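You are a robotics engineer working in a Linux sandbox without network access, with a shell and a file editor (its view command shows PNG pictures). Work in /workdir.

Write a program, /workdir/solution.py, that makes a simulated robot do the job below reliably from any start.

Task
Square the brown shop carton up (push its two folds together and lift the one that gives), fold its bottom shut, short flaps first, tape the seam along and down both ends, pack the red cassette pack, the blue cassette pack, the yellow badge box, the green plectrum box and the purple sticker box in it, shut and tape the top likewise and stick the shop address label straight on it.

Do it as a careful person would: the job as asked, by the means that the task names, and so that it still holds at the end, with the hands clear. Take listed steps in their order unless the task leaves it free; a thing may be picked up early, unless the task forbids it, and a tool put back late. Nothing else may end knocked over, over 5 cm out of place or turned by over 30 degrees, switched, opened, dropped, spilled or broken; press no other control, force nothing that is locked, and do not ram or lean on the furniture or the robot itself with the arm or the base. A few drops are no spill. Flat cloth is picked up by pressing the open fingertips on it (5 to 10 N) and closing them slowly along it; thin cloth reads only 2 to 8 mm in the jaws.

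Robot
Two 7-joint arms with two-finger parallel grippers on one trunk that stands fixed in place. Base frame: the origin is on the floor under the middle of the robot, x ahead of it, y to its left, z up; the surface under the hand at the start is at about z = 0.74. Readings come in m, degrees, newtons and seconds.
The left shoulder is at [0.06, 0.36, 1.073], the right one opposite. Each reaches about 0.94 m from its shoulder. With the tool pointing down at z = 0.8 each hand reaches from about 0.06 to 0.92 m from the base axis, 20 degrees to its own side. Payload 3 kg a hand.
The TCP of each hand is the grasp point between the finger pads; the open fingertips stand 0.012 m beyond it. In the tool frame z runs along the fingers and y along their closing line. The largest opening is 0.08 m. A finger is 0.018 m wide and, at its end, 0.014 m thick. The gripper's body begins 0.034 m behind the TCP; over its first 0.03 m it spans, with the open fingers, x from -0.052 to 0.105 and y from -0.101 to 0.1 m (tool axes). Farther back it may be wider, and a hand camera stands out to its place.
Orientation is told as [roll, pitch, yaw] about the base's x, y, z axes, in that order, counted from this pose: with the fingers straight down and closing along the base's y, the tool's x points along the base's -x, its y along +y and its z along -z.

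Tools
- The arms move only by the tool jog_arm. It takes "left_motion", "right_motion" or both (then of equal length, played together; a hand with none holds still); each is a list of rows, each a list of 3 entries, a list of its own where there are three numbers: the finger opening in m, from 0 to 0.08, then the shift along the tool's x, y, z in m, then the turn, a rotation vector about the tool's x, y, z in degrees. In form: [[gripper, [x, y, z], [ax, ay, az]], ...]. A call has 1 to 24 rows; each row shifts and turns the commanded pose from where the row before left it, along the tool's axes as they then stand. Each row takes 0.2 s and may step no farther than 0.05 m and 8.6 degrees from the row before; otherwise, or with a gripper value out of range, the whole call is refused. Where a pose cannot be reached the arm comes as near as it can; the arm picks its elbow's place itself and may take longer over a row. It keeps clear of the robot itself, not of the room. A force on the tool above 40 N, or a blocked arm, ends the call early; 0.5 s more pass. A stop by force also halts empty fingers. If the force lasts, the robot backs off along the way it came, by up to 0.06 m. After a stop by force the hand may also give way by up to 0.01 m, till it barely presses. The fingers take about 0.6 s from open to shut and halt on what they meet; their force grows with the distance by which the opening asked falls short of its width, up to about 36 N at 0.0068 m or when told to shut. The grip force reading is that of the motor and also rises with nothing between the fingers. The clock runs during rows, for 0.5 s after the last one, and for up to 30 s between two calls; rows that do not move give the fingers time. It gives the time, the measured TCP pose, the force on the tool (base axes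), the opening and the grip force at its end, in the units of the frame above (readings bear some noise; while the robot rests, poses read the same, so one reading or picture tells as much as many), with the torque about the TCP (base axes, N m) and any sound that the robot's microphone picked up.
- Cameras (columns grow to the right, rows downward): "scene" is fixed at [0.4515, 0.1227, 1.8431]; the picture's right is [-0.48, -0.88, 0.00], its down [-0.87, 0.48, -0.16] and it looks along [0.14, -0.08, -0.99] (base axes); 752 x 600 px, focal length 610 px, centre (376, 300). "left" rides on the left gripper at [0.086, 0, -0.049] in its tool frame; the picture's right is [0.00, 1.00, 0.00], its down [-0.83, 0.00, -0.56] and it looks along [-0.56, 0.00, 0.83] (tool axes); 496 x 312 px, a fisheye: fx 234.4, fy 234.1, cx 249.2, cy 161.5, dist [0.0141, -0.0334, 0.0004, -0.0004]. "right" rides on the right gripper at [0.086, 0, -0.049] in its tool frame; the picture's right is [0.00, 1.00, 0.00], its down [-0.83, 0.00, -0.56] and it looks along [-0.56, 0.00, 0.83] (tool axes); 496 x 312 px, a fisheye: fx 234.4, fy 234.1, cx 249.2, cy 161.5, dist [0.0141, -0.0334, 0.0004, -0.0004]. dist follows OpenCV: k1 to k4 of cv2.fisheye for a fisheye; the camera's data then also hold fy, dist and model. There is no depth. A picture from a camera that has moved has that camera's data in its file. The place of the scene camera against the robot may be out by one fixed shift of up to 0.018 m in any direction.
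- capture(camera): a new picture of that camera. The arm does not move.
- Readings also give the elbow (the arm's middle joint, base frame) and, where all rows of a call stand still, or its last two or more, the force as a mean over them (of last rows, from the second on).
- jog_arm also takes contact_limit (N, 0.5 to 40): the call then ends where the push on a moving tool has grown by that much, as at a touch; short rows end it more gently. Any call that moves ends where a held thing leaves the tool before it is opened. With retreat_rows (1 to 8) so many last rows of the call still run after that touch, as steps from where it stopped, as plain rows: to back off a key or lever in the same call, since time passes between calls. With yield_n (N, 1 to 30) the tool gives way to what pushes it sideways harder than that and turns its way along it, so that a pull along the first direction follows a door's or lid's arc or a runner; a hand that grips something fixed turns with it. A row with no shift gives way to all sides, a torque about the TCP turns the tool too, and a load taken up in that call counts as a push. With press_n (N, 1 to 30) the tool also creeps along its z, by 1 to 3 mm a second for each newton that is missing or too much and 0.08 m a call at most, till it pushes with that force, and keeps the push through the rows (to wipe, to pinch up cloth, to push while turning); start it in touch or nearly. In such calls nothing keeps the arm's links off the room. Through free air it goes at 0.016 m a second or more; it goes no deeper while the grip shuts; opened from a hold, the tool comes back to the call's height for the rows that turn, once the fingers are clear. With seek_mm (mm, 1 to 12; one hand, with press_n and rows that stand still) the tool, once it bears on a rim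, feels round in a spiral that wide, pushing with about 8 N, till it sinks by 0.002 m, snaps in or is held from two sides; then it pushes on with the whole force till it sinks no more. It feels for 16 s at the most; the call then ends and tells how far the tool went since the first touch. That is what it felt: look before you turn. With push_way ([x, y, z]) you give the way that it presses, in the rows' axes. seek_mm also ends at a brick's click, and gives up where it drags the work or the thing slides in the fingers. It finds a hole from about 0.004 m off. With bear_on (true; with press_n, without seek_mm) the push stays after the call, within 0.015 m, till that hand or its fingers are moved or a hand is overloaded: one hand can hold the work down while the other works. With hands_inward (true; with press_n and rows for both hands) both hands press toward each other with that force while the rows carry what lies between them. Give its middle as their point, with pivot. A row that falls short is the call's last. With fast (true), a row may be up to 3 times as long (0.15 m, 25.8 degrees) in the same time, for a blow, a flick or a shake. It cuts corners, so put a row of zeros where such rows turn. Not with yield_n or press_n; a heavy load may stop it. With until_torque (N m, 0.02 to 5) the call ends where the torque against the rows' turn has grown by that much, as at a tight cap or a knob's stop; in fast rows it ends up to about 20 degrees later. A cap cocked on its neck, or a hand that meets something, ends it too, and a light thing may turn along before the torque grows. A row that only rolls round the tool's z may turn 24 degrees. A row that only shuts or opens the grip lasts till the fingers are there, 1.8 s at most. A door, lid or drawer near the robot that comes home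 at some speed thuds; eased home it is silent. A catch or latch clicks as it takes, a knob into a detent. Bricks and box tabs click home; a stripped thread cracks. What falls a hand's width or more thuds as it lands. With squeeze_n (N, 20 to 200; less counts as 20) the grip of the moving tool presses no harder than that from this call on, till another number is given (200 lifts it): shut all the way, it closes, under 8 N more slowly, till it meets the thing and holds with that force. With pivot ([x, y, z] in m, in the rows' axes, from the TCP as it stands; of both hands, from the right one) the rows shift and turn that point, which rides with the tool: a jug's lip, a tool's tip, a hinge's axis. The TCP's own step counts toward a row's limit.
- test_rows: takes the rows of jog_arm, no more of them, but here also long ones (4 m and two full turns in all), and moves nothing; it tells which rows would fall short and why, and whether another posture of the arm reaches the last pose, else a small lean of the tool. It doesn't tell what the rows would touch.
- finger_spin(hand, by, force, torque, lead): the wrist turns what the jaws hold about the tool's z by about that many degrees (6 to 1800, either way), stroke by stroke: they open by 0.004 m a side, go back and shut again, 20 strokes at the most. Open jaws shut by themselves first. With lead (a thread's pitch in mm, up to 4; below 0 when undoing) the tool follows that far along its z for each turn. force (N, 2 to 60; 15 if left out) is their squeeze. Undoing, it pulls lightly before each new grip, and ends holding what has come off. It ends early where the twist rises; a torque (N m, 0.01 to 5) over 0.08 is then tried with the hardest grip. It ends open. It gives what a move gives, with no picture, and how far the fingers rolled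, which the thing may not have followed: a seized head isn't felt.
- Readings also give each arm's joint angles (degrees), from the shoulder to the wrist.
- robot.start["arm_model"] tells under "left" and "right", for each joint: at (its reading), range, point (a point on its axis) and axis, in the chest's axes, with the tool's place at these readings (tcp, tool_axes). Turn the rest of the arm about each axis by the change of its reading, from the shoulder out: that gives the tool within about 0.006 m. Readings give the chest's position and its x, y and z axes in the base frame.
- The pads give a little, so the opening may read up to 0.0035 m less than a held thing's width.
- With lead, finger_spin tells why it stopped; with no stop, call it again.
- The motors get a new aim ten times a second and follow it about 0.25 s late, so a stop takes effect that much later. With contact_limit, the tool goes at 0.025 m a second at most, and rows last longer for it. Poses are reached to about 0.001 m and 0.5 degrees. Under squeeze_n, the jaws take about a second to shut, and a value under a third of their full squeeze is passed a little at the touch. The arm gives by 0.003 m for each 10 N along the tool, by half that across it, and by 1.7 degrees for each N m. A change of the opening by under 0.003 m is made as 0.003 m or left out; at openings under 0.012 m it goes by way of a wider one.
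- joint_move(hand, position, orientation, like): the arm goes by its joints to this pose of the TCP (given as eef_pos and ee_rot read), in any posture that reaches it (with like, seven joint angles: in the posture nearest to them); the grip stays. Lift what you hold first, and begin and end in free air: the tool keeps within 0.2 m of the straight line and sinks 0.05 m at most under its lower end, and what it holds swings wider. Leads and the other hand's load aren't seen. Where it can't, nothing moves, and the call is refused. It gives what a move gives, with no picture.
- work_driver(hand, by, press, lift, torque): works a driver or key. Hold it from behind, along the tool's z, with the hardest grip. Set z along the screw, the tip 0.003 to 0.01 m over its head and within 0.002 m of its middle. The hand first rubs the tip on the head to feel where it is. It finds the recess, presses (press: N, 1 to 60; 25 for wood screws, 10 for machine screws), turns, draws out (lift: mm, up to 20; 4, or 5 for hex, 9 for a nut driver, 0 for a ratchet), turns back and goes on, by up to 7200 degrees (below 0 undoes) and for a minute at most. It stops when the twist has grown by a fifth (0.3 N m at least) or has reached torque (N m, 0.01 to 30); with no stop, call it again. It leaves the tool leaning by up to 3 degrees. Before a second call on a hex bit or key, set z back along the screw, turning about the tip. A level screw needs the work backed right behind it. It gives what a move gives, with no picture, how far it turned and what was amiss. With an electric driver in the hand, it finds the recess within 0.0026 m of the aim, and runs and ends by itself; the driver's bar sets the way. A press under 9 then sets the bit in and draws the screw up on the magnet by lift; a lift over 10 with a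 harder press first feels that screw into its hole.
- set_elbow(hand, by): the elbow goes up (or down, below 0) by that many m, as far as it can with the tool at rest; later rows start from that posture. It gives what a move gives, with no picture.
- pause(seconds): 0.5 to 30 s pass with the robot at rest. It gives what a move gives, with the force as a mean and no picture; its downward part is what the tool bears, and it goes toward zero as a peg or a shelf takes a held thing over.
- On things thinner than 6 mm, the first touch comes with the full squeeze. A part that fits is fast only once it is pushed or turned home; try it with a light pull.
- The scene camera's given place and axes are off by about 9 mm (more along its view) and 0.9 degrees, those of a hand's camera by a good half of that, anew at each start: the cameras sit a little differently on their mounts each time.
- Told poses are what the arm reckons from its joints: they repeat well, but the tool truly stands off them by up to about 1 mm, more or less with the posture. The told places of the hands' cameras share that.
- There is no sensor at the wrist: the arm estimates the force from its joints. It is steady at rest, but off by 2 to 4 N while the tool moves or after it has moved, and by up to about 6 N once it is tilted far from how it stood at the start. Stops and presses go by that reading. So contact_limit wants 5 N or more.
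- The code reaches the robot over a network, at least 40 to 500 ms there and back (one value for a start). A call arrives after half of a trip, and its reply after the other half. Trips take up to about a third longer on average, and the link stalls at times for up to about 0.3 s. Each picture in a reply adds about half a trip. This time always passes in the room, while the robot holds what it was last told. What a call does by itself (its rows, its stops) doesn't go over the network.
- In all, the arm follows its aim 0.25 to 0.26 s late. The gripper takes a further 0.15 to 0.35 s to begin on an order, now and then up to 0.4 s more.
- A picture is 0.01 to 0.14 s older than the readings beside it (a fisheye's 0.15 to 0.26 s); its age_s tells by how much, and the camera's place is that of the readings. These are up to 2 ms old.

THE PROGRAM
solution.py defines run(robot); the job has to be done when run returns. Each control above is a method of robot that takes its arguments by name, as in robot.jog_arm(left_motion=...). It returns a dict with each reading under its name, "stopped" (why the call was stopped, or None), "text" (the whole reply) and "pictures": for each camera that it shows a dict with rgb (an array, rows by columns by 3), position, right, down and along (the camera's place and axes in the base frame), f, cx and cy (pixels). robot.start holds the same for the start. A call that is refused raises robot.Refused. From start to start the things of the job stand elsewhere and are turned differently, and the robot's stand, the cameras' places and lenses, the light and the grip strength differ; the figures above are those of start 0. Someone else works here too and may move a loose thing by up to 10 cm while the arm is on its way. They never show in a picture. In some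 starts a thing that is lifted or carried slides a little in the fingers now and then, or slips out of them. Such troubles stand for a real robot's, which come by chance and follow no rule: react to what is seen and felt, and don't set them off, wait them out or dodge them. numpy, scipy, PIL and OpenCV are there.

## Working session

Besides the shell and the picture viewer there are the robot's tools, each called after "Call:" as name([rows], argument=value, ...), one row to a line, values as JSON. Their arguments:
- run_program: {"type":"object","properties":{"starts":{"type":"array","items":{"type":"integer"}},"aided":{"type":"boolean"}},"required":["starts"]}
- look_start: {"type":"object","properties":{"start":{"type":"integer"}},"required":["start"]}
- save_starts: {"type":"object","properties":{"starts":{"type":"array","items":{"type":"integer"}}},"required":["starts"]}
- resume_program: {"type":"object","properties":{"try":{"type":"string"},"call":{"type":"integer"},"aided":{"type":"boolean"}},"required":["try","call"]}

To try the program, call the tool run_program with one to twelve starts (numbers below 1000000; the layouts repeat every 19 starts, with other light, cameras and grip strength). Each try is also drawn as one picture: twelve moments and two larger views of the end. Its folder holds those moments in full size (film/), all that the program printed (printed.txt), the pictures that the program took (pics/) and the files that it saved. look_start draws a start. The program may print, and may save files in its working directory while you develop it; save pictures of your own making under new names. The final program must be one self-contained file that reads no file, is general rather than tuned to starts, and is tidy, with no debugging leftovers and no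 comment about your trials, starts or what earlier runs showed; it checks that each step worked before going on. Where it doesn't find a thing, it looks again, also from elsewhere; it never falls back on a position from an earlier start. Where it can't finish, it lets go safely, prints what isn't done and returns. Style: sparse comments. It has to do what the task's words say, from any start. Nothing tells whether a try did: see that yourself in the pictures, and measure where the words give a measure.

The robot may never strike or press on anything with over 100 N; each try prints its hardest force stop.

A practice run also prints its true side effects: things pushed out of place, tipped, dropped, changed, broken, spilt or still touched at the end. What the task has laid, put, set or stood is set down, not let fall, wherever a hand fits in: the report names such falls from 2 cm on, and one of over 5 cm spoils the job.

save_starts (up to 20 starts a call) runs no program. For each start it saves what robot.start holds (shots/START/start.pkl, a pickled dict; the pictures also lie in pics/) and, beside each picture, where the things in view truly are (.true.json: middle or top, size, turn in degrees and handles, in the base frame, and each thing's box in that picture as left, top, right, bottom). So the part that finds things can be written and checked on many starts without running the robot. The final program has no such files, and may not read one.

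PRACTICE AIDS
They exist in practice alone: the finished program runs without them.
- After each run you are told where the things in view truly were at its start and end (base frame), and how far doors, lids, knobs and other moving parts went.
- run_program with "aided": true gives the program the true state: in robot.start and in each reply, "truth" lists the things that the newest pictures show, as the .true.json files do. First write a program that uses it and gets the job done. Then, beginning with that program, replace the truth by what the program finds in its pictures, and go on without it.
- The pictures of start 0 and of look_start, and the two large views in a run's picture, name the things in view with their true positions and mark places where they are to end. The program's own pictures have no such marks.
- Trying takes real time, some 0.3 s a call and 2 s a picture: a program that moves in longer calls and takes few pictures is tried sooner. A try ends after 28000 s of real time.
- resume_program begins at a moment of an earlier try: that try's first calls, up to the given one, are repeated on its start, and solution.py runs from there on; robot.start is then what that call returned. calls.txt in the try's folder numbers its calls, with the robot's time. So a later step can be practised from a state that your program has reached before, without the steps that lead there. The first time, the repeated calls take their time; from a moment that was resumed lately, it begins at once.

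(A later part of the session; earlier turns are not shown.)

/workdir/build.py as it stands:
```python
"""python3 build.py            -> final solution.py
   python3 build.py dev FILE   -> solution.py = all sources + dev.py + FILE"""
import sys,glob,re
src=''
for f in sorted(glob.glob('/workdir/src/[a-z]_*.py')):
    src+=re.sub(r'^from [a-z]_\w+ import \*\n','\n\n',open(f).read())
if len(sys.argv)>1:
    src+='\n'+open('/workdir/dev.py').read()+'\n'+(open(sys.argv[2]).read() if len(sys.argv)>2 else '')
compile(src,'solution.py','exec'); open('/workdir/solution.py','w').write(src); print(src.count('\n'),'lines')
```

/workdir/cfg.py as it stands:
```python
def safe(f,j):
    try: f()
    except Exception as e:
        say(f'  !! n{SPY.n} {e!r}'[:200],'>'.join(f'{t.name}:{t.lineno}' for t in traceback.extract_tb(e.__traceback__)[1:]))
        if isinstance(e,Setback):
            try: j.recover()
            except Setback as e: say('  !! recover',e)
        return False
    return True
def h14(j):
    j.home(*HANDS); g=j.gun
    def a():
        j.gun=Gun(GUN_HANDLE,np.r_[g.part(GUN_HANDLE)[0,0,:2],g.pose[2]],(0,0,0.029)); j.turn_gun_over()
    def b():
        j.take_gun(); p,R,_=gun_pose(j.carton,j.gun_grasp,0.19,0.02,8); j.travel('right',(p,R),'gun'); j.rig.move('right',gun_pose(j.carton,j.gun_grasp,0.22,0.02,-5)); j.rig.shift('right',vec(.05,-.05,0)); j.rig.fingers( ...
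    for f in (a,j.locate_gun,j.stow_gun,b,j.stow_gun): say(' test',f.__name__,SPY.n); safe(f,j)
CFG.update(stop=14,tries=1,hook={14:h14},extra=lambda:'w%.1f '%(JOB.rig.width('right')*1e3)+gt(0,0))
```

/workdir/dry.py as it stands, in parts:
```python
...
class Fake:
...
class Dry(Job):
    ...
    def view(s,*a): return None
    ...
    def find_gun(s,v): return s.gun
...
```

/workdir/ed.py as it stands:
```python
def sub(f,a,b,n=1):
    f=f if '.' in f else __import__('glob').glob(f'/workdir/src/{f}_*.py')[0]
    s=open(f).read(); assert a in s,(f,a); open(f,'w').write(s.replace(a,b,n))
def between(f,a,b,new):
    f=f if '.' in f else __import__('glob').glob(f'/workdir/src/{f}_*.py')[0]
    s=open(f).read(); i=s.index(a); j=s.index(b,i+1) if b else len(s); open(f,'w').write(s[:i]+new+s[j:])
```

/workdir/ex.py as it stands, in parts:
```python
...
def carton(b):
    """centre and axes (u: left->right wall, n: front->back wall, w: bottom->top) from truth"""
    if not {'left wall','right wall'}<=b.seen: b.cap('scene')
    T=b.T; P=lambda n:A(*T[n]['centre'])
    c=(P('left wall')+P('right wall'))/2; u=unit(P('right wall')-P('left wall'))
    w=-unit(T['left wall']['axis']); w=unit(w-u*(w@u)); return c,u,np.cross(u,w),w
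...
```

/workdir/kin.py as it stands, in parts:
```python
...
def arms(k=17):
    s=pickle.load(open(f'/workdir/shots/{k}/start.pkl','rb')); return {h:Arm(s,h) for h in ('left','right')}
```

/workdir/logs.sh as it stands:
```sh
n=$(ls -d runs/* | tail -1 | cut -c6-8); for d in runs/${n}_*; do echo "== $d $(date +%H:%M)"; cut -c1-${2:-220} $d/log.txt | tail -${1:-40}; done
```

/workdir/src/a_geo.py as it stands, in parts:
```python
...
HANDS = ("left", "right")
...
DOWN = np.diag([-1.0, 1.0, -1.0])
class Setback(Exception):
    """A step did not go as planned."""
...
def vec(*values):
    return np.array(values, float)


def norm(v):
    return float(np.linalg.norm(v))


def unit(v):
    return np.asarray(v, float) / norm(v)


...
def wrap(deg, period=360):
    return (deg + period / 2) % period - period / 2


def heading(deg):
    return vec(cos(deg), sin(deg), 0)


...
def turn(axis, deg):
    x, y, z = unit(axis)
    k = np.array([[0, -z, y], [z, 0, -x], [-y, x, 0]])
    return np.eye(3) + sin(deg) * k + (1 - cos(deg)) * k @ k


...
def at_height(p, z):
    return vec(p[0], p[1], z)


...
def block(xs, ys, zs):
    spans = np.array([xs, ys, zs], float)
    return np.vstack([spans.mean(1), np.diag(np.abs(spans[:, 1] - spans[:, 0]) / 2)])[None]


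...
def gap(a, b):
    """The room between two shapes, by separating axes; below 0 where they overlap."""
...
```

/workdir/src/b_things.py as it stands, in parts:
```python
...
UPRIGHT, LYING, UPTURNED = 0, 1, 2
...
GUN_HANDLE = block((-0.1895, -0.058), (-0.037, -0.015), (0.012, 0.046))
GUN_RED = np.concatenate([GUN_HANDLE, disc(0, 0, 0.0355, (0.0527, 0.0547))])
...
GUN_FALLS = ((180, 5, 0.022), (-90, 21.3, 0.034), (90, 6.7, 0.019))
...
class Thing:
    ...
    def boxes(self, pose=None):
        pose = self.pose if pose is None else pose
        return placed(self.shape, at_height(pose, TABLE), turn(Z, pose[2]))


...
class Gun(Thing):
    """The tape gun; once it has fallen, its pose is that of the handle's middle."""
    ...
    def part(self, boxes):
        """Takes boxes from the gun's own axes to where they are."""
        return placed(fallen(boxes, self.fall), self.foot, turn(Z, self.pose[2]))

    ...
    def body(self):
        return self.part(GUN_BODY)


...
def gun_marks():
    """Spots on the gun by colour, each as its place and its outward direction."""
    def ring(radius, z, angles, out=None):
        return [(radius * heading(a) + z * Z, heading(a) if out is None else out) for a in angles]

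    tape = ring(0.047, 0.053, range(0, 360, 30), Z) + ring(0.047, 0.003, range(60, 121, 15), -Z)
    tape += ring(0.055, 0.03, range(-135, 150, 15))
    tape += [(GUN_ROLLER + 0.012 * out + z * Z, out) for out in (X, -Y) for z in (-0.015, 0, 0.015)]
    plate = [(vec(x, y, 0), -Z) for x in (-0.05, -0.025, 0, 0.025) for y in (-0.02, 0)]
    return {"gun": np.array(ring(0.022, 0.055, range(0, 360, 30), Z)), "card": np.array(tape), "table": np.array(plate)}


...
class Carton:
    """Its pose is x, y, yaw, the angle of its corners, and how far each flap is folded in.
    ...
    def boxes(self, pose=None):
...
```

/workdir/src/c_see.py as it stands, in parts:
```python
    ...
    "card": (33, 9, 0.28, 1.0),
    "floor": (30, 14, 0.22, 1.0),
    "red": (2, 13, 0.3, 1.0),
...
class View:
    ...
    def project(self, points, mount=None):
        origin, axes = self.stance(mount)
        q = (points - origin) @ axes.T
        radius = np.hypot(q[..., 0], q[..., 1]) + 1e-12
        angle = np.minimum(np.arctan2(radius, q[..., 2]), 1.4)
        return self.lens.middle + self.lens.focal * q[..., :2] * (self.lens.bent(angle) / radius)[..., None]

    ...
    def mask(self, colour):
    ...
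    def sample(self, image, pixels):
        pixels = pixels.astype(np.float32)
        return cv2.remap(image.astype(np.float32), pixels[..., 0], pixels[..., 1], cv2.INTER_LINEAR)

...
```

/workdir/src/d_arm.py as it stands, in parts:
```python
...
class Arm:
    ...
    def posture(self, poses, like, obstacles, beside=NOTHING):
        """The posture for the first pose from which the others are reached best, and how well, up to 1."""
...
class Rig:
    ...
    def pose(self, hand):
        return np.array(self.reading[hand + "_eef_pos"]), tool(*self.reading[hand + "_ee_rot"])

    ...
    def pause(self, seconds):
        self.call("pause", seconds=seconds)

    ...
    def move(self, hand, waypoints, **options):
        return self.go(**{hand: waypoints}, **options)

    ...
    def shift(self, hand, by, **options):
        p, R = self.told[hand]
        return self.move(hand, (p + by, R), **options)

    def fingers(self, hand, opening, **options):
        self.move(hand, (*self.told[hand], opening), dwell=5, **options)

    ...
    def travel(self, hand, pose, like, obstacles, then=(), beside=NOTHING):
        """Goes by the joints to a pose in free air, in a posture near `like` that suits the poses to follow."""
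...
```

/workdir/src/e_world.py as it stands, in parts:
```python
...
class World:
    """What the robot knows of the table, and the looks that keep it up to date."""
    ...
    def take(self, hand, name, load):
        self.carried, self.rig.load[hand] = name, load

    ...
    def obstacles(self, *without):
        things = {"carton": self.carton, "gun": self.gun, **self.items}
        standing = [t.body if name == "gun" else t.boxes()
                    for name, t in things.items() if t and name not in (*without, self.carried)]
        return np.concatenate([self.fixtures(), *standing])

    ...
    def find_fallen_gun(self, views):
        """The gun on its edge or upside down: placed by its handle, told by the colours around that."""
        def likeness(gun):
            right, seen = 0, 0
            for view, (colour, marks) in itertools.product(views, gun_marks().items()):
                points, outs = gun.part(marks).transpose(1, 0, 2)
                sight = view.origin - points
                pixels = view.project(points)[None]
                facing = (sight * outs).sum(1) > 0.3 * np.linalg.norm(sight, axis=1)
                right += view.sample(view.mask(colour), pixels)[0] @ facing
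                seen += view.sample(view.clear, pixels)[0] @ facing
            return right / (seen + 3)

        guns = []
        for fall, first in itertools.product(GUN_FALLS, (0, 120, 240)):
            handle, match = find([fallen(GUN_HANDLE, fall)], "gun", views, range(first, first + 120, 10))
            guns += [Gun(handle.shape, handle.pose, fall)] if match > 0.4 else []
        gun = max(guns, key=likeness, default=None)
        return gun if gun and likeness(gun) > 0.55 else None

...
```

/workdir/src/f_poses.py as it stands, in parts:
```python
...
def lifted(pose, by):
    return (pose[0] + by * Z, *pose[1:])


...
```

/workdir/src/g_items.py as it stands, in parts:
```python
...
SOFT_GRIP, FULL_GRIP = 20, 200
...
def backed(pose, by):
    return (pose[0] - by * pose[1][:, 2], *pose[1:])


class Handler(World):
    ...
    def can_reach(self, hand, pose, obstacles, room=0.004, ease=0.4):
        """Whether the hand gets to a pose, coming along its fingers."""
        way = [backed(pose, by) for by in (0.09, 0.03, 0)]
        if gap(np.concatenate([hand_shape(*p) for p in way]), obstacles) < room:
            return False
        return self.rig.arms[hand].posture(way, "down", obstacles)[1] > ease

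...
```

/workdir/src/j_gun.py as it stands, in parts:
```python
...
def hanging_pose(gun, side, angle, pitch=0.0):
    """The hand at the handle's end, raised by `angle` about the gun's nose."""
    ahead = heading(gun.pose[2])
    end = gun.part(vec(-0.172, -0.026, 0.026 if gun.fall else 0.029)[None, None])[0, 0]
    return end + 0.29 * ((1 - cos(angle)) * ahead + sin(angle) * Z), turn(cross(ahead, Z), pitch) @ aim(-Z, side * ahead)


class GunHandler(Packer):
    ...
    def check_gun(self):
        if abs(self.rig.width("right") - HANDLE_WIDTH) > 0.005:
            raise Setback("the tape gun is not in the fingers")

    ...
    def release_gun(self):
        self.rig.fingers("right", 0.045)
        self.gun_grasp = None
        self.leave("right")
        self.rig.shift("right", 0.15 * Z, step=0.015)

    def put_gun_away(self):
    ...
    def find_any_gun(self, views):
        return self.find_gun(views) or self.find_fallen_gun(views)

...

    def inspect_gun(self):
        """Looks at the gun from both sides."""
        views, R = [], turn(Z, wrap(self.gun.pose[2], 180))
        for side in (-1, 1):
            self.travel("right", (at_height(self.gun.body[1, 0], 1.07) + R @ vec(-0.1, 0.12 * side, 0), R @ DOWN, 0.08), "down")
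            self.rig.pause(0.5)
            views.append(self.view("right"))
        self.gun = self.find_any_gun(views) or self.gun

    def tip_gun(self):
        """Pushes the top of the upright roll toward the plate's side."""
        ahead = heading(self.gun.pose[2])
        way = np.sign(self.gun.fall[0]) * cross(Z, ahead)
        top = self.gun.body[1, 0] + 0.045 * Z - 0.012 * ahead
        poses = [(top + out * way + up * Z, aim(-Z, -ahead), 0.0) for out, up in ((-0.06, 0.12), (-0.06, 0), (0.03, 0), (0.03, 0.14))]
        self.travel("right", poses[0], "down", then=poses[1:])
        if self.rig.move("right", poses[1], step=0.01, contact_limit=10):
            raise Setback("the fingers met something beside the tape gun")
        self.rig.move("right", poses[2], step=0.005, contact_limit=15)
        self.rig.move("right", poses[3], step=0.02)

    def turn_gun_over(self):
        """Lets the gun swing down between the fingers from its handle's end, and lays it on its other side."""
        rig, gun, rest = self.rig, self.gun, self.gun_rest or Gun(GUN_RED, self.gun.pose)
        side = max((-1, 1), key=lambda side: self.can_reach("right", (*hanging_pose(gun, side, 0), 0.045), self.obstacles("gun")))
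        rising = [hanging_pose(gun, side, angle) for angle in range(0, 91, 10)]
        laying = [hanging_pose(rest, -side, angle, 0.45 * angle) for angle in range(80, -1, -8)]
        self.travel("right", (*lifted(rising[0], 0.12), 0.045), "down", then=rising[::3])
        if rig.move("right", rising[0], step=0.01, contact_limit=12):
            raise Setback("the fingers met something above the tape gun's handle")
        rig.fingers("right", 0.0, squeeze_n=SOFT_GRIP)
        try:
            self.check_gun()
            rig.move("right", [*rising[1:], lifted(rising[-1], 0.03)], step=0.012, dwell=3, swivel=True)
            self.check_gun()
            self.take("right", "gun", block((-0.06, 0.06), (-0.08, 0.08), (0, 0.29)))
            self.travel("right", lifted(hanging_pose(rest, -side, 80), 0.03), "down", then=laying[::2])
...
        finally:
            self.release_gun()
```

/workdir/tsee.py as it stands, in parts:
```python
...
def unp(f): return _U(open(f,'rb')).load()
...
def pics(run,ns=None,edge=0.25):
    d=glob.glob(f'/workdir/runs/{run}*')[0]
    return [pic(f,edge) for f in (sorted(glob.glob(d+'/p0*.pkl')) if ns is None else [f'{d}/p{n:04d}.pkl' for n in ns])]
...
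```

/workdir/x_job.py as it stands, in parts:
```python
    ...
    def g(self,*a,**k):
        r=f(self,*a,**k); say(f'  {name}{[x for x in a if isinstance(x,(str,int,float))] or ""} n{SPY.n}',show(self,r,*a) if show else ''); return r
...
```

```bash
cd /workdir; ./logs.sh 100 200
```

```text
== runs/110_start1 18:24
[14] tape its top n528 t1071 cpu0
 test a 532
  astray n541 right d[  0.198   0.444 -75.3  ] rot0.1 F[0.4 1.  0.4] q[ -6.  52.  -9.  26.   8. 102. -13.] ['ow 6 (row 6: the arm is stretched; short by 0.016 m and 0.0 degrees)']
  !! n541 Setback('the right hand fell short') a:13>g:2637>turn_gun_over:2205>release_gun:2127>shift:934>move:926>go:903
  fit n550 m0.98 r0 0.485 -0.060 -92.9 w88 90 90 90 90 139 127 40 41 | err -1,-0,0,0.3 88 b 90? 90? 90? 90? t 88 88 41 41
 test locate_gun 550
  find_gun n556 red tape gun:-
  !! n560 Setback("out of the right arm's reach") locate_gun:2156>g:2637>inspect_gun:2169>travel:1058>travel:994
  fit n569 m0.98 r0 0.485 -0.060 -92.8 w88 90 90 90 90 139 121 40 41 | err -1,-0,0,0.3 88 b 90? 90? 90? 90? t 88 88 41 41
 test stow_gun 569
  find_gun n575 red tape gun:-
  !! n579 Setback("out of the right arm's reach") stow_gun:2145>g:2637>take_gun:2072>locate_gun:2156>g:2637>inspect_gun:2169>travel:1058>travel:994
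  fit n589 m0.99 r0 0.485 -0.060 -92.8 w88 90 90 90 90 139 129 40 41 | err -1,-0,0,0.3 88 b 90? 90? 90? 90? t 88 88 41 41
 test b 589
  find_gun n595 red tape gun:-
  !! n599 Setback("out of the right arm's reach") b:15>g:2637>take_gun:2072>locate_gun:2156>g:2637>inspect_gun:2169>travel:1058>travel:994
  fit n608 m0.99 r0 0.485 -0.060 -92.9 w88 90 90 90 90 139 131 40 41 | err -1,-0,0,0.3 88 b 90? 90? 90? 90? t 88 88 41 41
 test stow_gun 608
  find_gun n614 red tape gun:-
  !! n618 Setback("out of the right arm's reach") stow_gun:2145>g:2637>take_gun:2072>locate_gun:2156>g:2637>inspect_gun:2169>travel:1058>travel:994
  fit n627 m0.98 r0 0.485 -0.059 -92.8 w88 90 90 90 90 139 130 40 41 | err -1,-0,0,0.3 88 b 90? 90? 90? 90? t 88 88 41 41
end n627 t1248
```

```bash
cd /workdir; cat > e3.py <<'E'
from ed import *
between('j','    def turn_gun_over',None,'''    def turn_gun_over(self):
        """Lets the gun swing down between the fingers from its handle's end, and lays it on its other side."""
        rig, gun, home = self.rig, self.gun, self.gun_rest or self.gun
        yaw = np.clip(wrap(home.pose[2]), -20, 20)
        flat = Gun(GUN_RED, np.r_[(self.within_reach(home.foot) - 0.1 * heading(yaw))[:2], yaw])
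        side = max((-1, 1), key=lambda side: self.can_reach("right", (*hanging_pose(gun, side, 0), 0.045), self.obstacles("gun")))
        grip, top = hanging_pose(gun, side, 0), lifted(hanging_pose(flat, -side, 80), 0.03)
        rising = [lifted(grip, 0.08), (top[0], grip[1])]
        laying = [hanging_pose(flat, -side, angle, 0.45 * angle) for angle in range(80, -1, -8)]
        self.travel("right", (*lifted(grip, 0.1), 0.045), "down", then=[grip, *rising])
        if rig.move("right", grip, step=0.01, contact_limit=12):
            raise Setback("the fingers met something above the tape gun's handle")
        rig.fingers("right", 0.0, squeeze_n=SOFT_GRIP)
        try:
            self.check_gun()
            rig.move("right", rising, step=0.01, dwell=3, swivel=True)
            self.check_gun()
            self.take("right", "gun", block((-0.06, 0.06), (-0.08, 0.08), (0, 0.29)))
            self.travel("right", top, "down", then=laying[::2])
            rig.move("right", lifted(laying[0], 0.03), deg=3, dwell=3, swivel=True)
            rig.move("right", laying, step=0.01, dwell=2, swivel=True)
        finally:
            self.release_gun()
''')
between('j','    def inspect_gun','    def tip_gun','''    def within_reach(self, point):
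        """The nearest place over which the right hand can stand high up."""
        out = at_height(point - self.rig.arms["right"].points[1], 0)
        return point - unit(out) * max(0, norm(out) - 0.62)

    def inspect_gun(self):
        """Looks at the gun from both sides."""
        views, R = [], turn(Z, wrap(self.gun.pose[2], 180))
        for side in (-1, 1):
            place = self.within_reach(at_height(self.gun.body[1, 0], 1.07) + R @ vec(-0.1, 0.12 * side, 0))
            self.travel("right", (place, R @ DOWN, 0.08), "down")
            self.rig.pause(0.5)
            views.append(self.view("right"))
        self.gun = self.find_any_gun(views) or self.gun

''')
sub('j','''        self.rig.shift("right", 0.15 * Z, step=0.015)
''','''        self.rig.move("right", backed(self.rig.told["right"], 0.03), step=0.01)
        self.rig.shift("right", 0.09 * Z, step=0.02)
''')
E
python3 e3.py; sed -i 's/in (a,j.locate_gun,j.stow_gun,b,j.stow_gun)/in (lambda:(j.take_gun(),j.lay_gun()),a,j.locate_gun,j.stow_gun,b,j.stow_gun)/' cfg.py; python3 build.py dev x_job.py
```

```text
2712 lines
```

Call:
resume_program(try="106_start1", call=528, aided=true)

```text
start 1: the program ran to its end; ended at 1375 s after 154 calls; force stops 0; side effects: none; picture: runs/111_start1/film.png
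truly, at the start (base frame, m): brown shop carton middle [0.45, -0.009, 0.742], turned -59.0 degrees; red cassette pack middle [0.579, 0.213, 0.775], turned -7.0 degrees; brown shop carton inside top [0.414, -0.031, 0.823], turned -59.0 degrees; blue cassette pack middle [0.419, 0.218, 0.775], turned 87.0 degrees; yellow badge box middle [0.735, -0.008, 0.757], turned -152.0 degrees; green plectrum box middle [0.434, 0.377, 0.753], turned 168.0 degrees; purple sticker box middle [0.787, -0.199, 0.755], turned -92.0 degrees; shop address label middle [0.738, 0.177, 0.815], turned -106.0 degrees; brown shop carton right wall middle [0.548, -0.172, 0.745], turned to 2.0 degrees (shut 90.0, open 0.0); brown shop carton back wall middle [0.533, -0.146, 0.751], turned to 178.0 degrees (shut 90.0, open 0.0); brown shop carton right bottom flap middle [0.475, -0.216, 0.745], turned to -0.0 degrees (shut 90.0, open 0.0); brown shop carton right top flap middle [0.621, -0.128, 0.745], turned to -0.0 degrees (shut 90.0, open 0.0); brown shop carton back bottom flap middle [0.456, -0.192, 0.751], turned to 0.0 degrees (shut 90.0, open 0.0); brown shop carton back top flap middle [0.609, -0.1, 0.751], turned to 0.0 degrees (shut 90.0, open 0.0); red tape gun middle [0.641, -0.46, 0.769], turned 3.0 degrees; brown shop carton front bottom flap middle [0.374, -0.055, 0.742], turned to 0.0 degrees (shut 90.0, open 0.0)
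truly, at the end (base frame, m): brown shop carton middle [0.572, -0.059, 0.79], turned -90.0 degrees; red cassette pack middle [0.49, -0.137, 0.782], turned 0.0 degrees; blue cassette pack middle [0.488, 0.014, 0.782], turned 2.0 degrees; shop address label middle [0.738, 0.177, 0.815], turned -106.0 degrees; brown shop carton left top flap middle [0.492, 0.01, 0.835], turned to 88.4 degrees (shut 90.0, open 0.0); brown shop carton right top flap middle [0.489, -0.132, 0.835], turned to 88.4 degrees (shut 90.0, open 0.0); red tape gun middle [0.572, -0.314, 0.789], turned -50.0 degrees; brown shop carton left wall middle [0.491, 0.051, 0.79], turned to 88.0 degrees (shut 90.0, open 0.0); brown shop carton right wall middle [0.49, -0.173, 0.79], turned to 88.0 degrees (shut 90.0, open 0.0); brown shop carton front top flap middle [0.545, -0.059, 0.869], turned to 41.2 degrees (shut 90.0, open 0.0); brown shop carton back top flap middle [0.435, -0.063, 0.869], turned to 40.7 degrees (shut 90.0, open 0.0); brown shop carton back wall middle [0.409, -0.063, 0.79], turned to 91.9 degrees (shut 90.0, open 0.0); label feeder middle [0.764, 0.17, 0.777], turned -106.0 degrees
truly, parts that move: brown shop carton right wall turns from 90 (shut) to 0 (open) degrees: 2 at the start, 2 to 88 on the way, 88 at the end; brown shop carton back wall turns from 90 (shut) to 0 (open) degrees: 178 at the start, 91.9 to 178 on the way, 91.9 at the end; brown shop carton right bottom flap turns from 90 (shut) to 0 (open) degrees: -0 at the start, -0 to 89.7 on the way, 89.7 at the end; brown shop carton right top flap turns from 90 (shut) to 0 (open) degrees: -0 at the start, -0 to 88.4 on the way, 88.4 at the end; brown shop carton back bottom flap turns from 90 (shut) to 0 (open)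 degrees: 0 at the start, 0 to 90 on the way, 90 at the end; brown shop carton back top flap turns from 90 (shut) to 0 (open) degrees: 0 at the start, 0 to 42.9 on the way, 40.7 at the end; brown shop carton front bottom flap turns from 90 (shut) to 0 (open) degrees: 0 at the start, 0 to 0 on the way, 0 at the end; brown shop carton left top flap turns from 90 (shut) to 0 (open) degrees: 88.4 at the start, 88.4 to 88.4 on the way, 88.4 at the end
```

```bash
cd /workdir; ./logs.sh 100 200
```

```text
== runs/111_start1 18:31
[14] tape its top n528 t1071 cpu0
 test <lambda> 532
  find_gun n536 red:0,0,0
  take_gun n541 {'centre': [0.641, -0.457, 0.82], 'yaw': 4.0, 'tilt': 0}
  lay_gun n546 {'centre': [0.64, -0.457, 0.769], 'yaw': 4.0, 'tilt': 0}
 test a 546
  !! n554 Setback("out of the right arm's reach") a:13>g:2647>turn_gun_over:2211>travel:1058>travel:994
  fit n562 m0.98 r0 0.485 -0.059 -92.8 w88 90 90 90 90 130 123 40 41 | err -1,-0,0,0.2 88 b 90? 90? 90? 90? t 88 88 41 41
 test locate_gun 562
  find_gun n568 red tape gun:-
  find_gun n575 red tape gun:-
  inspect_gun n575 [  0.522  -0.247 135.643] (90, 6.7, 0.019) {'centre': [0.572, -0.314, 0.789], 'yaw': -50.0, 'tilt': 90}
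   STOP 581 stopped in row 11 (right hand): the force on the tool changed by as much as was asked; the commanded pose now lies on th
  !! n581 Setback('the fingers met something beside the tape gun') locate_gun:2163>g:2647>tip_gun:2189
  fit n592 m0.97 r0 0.492 -0.062 -90.0 w88 90 90 90 90 134 121 38 41 | err -1,-0,0,0.2 88 b 90? 90? 90? 90? t 88 88 38 41
 test stow_gun 592
  find_gun n598 red tape gun:-
  find_gun n605 red tape gun:-
  inspect_gun n605 [  0.523  -0.246 134.898] (90, 6.7, 0.019) {'centre': [0.572, -0.314, 0.789], 'yaw': -50.0, 'tilt': 90}
   STOP 611 stopped in row 12 (right hand): the force on the tool changed by as much as was asked; the commanded pose now lies on th
  !! n611 Setback('the fingers met something beside the tape gun') stow_gun:2146>g:2647>take_gun:2072>locate_gun:2163>g:2647>tip_gun:2189
  fit n622 m0.99 r0 0.491 -0.062 -90.2 w88 90 90 90 90 138 125 40 41 | err -1,-0,0,0.2 88 b 90? 90? 90? 90? t 88 88 41 41
 test b 622
  find_gun n628 red tape gun:-
  find_gun n635 red tape gun:-
  inspect_gun n635 [  0.523  -0.246 135.122] (90, 6.7, 0.019) {'centre': [0.572, -0.314, 0.789], 'yaw': -50.0, 'tilt': 90}
   STOP 641 stopped in row 12 (right hand): the force on the tool changed by as much as was asked; the commanded pose now lies on th
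  !! n641 Setback('the fingers met something beside the tape gun') b:15>g:2647>take_gun:2072>locate_gun:2163>g:2647>tip_gun:2189
  fit n652 m0.97 r0 0.491 -0.062 -90.2 w88 90 90 90 90 141 125 40 41 | err -1,-0,0,0.2 88 b 90? 90? 90? 90? t 88 88 40 41
 test stow_gun 652
  find_gun n658 red tape gun:-
  find_gun n665 red tape gun:-
  inspect_gun n665 [  0.522  -0.246 135.004] (90, 6.7, 0.019) {'centre': [0.572, -0.314, 0.789], 'yaw': -50.0, 'tilt': 90}
   STOP 671 stopped in row 11 (right hand): the force on the tool changed by as much as was asked; the commanded pose now lies on th
  !! n671 Setback('the fingers met something beside the tape gun') stow_gun:2146>g:2647>take_gun:2072>locate_gun:2163>g:2647>tip_gun:2189
  fit n682 m0.98 r0 0.491 -0.062 -90.3 w88 90 90 90 90 141 84 40 41 | err -1,-0,0,0.1 88 b 90? 90? 90? 90? t 88 88 41 41
end n682 t1374
```

```bash
cd /workdir; cat > t5.py <<'E'
from dry import *
def setup(k):
    L=copy.deepcopy(unp('/workdir/layouts2.pkl')[k]); st=pickle.load(open(f'/workdir/shots/{k}/start.pkl','rb')); f=Fake(st); j=Dry(f); f.job=j; j.rig.reading=f.r; j.rig.told=dict(f.cmd)
    j.rig.wall=L.pop('wall'); j.__dict__.update(L); j.gun=j.gun_rest=Gun(j.gun.shape,j.gun.pose); j.carton=Carton(np.r_[.485,-.06,-90,90,[90]*4,90,90,40,40],UPRIGHT,True); j.items={}; j.home(*HANDS); return j,f
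rng=np.random.default_rng(1)
for i in range(int(sys.argv[1])):
    j,f=setup(int(rng.integers(19))); fall=GUN_FALLS[[0,0,1,2][i%4]]; yaw=rng.uniform(-180,180); c=vec(rng.uniform(.45,.72),rng.uniform(-.55,-.3),0)
    j.gun=Gun(GUN_HANDLE,np.r_[(c-0.09*heading(yaw))[:2],yaw],fall)
    if gap(j.gun.body,j.carton.boxes())<0: continue
    j.find_any_gun=lambda v:None; o='ok'
    try:
        j.inspect_gun(); (j.turn_gun_over if fall[0]==180 else j.tip_gun)()
    except Setback as e: o=f'{e} '+'>'.join(f'{t.name}:{t.lineno}' for t in traceback.extract_tb(e.__traceback__)[1:])
    print(fall[0],c[:2].round(2),round(yaw),o,{a:round(b) for a,b in f.notes.items() if 'gun@' not in a})
E
D=1 python3 t5.py 2 | cut -c1-220
python3 - <<'E'
import sys; sys.path.insert(0,'/workdir')
from tsee import *
for v in pics('111',[572,575])+pics('108',[625,638])+pics('097',[253]):
    t=v.T['red tape gun']; print(v.hand,v.origin.round(2),np.histogram(v.sat[v.mask('card')&v.over_table],np.arange(.3,1.01,.05))[0])
E
```

```text
  short right [ 0.4   -0.569  0.853] [ 0.4   -0.569  0.889] 0 [  72.   -7. -107.  156.  -18.   23. -208.]
180 [ 0.49 -0.31] 162 the right hand fell short turn_gun_over:179>release_gun:92>shift:236>move:228>go:205 {'slackr7@turn_gun_over>release_gun': 1}
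180 [ 0.56 -0.34] -68 ok {}
right [ 0.22 -0.12  1.12] [ 349  668 1710 3778 7188 3812 4037 1220  428  420  474  446  316  150]
right [0.39 0.06 1.12] [ 666 3057 1397 7152 5693 1585 1448 1291  833  563  339  290  327   99]
right [ 0.41 -0.28  1.17] [ 962 3172 2080 5895 2741 2099 1005  542  940  408  217  684  800   42]
right [ 0.51 -0.5   1.17] [ 529  987  945 1337 1643  610  493 1163  791  277  307  560 1106  119]
right [ 0.5  -0.5   0.99] [  56   42   56   72   78  228 1000  846  124  161  196  179   82    1]
```

```bash
cd /workdir; cat > e3.py <<'E'
from ed import *
between('j','    def turn_gun_over','        self.travel("right", (*lifted(grip','''    def turn_gun_over(self):
        """Lets the gun swing down between the fingers from its handle's end, and lays it on its other side."""
        rig, gun, home = self.rig, self.gun, self.gun_rest or self.gun

        def ways(side, yaw):
            flat = Gun(GUN_RED, np.r_[(self.within_reach(home.foot) - 0.1 * heading(yaw))[:2], yaw])
            grip, top = hanging_pose(gun, side, 0), lifted(hanging_pose(flat, -side, 80), 0.03)
            laying = [hanging_pose(flat, -side, angle, 0.4 * angle) for angle in range(80, -1, -8)]
            return [lifted(grip, 0.1), grip, lifted(grip, 0.08), (top[0], grip[1])], [top, *laying, lifted(laying[-1], 0.12)]

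        def ease(option):
            return min(rig.arms["right"].posture(way, "down", self.obstacles())[1] for way in option)

        (above, grip, *rising), (top, *laying, _) = max(itertools.starmap(ways, itertools.product((1, -1), (0, 25, 50))), key=ease)
''')
sub('j','(*lifted(grip, 0.1), 0.045)','(*above, 0.045)')
sub('j','then=laying[::2]','then=[*laying, lifted(laying[-1], 0.12)]')
sub('c','''    "floor": (30''','''    "tape": (33, 9, 0.68, 1.0),
    "floor": (30''')
sub('b','"card": np.array(tape)','"tape": np.array(tape)')
between('e','        def likeness(gun):','        guns = []','''        def likeness(gun):
            shares = []
            for colour, marks in gun_marks().items():
                points, outs = gun.part(marks).transpose(1, 0, 2)
                right, seen = 0, 0
                for view in views:
                    sight, pixels = view.origin - points, view.project(points)[None]
                    facing = (sight * outs).sum(1) > 0.3 * np.linalg.norm(sight, axis=1)
                    right += view.sample(view.mask(colour), pixels)[0] @ facing
                    seen += view.sample(view.clear, pixels)[0] @ facing
                shares += [right / seen] * (2 if colour == "tape" else 1) if seen > 3 else [0.5]
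            return np.mean(shares)

''')
sub('e','likeness(gun) > 0.55','likeness(gun) > 0.6')
E
python3 e3.py; python3 t5.py 28 | cut -c1-200
cat > t3.py <<'E'
import sys; sys.path.insert(0,'/workdir')
from tsee import *
w=World.__new__(World)
for run,nss in (('108',[625,631,638,657,(625,638),(638,657)]),('097',[253,270]),('110',[556,575]),('111',[568,572,575,(572,575),598])):
  for n in nss:
    vs=pics(run,n if isinstance(n,tuple) else [n]); v=vs[0]
    t0=time.time(); g0=w.find_gun(vs); g=w.find_fallen_gun(vs); t=v.T.get('red tape gun')
    e=None
    if g and t: e=((g.part(block((-.036-1e-3,-.036+1e-3),(-.01,-.008),(.028,.03)))[0,0]-t['centre'])*1e3).round(), round(wrap(g.pose[2]-t['yaw']))
    print(run,n,v.hand,'flat' if g0 else '-',g and g.fall,e,t and (t['tilt'],t['handles'][0][2]),'%.1fs'%(time.time()-t0))
E
python3 t3.py
```

```text
180 [ 0.49 -0.31] 162 ok {}
180 [ 0.56 -0.34] -68 ok {}
-90 [ 0.46 -0.36] 18 ok {}
90 [ 0.54 -0.35] 14 ok {}
180 [ 0.49 -0.45] -17 out of the right arm's reach turn_gun_over:171>travel:44>travel:296 {}
180 [ 0.52 -0.36] -107 ok {}
-90 [ 0.71 -0.31] -5 ok {}
90 [ 0.6  -0.48] 81 ok {}
180 [ 0.59 -0.52] 169 ok {}
180 [ 0.66 -0.4 ] 44 out of the right arm's reach turn_gun_over:180>travel:44>travel:296 {}
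-90 [ 0.59 -0.44] -166 out of the right arm's reach tip_gun:151>travel:44>travel:296 {}
90 [ 0.62 -0.34] -158 ok {}
180 [ 0.68 -0.42] -86 ok {}
180 [ 0.65 -0.51] 4 ok {}
-90 [ 0.66 -0.5 ] 66 ok {}
90 [ 0.5  -0.53] 109 ok {}
180 [ 0.69 -0.43] 130 ok {}
180 [ 0.45 -0.39] -81 ok {}
-90 [ 0.53 -0.5 ] 121 ok {}
90 [ 0.67 -0.31] 50 ok {}
180 [ 0.69 -0.44] -6 ok {}
180 [ 0.46 -0.38] 32 ok {}
-90 [ 0.69 -0.38] 118 ok {}
90 [ 0.66 -0.5 ] -92 ok {}
180 [ 0.67 -0.51] -157 ok {}
180 [ 0.54 -0.38] -45 ok {}
-90 [ 0.45 -0.48] -37 ok {}
90 [ 0.48 -0.39] -28 ok {}
108 625 right - (-90, 21.3, 0.034) (array([6., 1., 1.]), -1) (90, 0.772) 0.3s
108 631 right - None None (90, 0.772) 0.3s
108 638 right - (90, 6.7, 0.019) (array([ 1.,  1., -3.]), 0) (90, 0.772) 0.2s
108 657 right - (-90, 21.3, 0.034) (array([4., 1., 1.]), 0) (90, 0.772) 0.2s
108 (625, 638) right - (-90, 21.3, 0.034) (array([3., 2., 1.]), -1) (90, 0.772) 0.5s
108 (638, 657) right - (-90, 21.3, 0.034) (array([3., 1., 1.]), -1) (90, 0.772) 0.4s
097 253 right - None None (174, 0.761) 0.2s
097 270 right - None None (175, 0.761) 0.2s
110 556 right - (180, 5, 0.022) None None 0.3s
110 575 right - (180, 5, 0.022) None None 0.3s
111 568 right - (90, 6.7, 0.019) (array([ 6.,  4., -3.]), 2) (90, 0.772) 0.2s
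111 572 right - None None (90, 0.772) 0.2s
111 575 right - None None (90, 0.772) 0.2s
111 (572, 575) right - None None (90, 0.772) 0.5s
111 598 right - (90, 6.7, 0.019) (array([ 6.,  4., -3.]), 1) (90, 0.772) 0.2s
```

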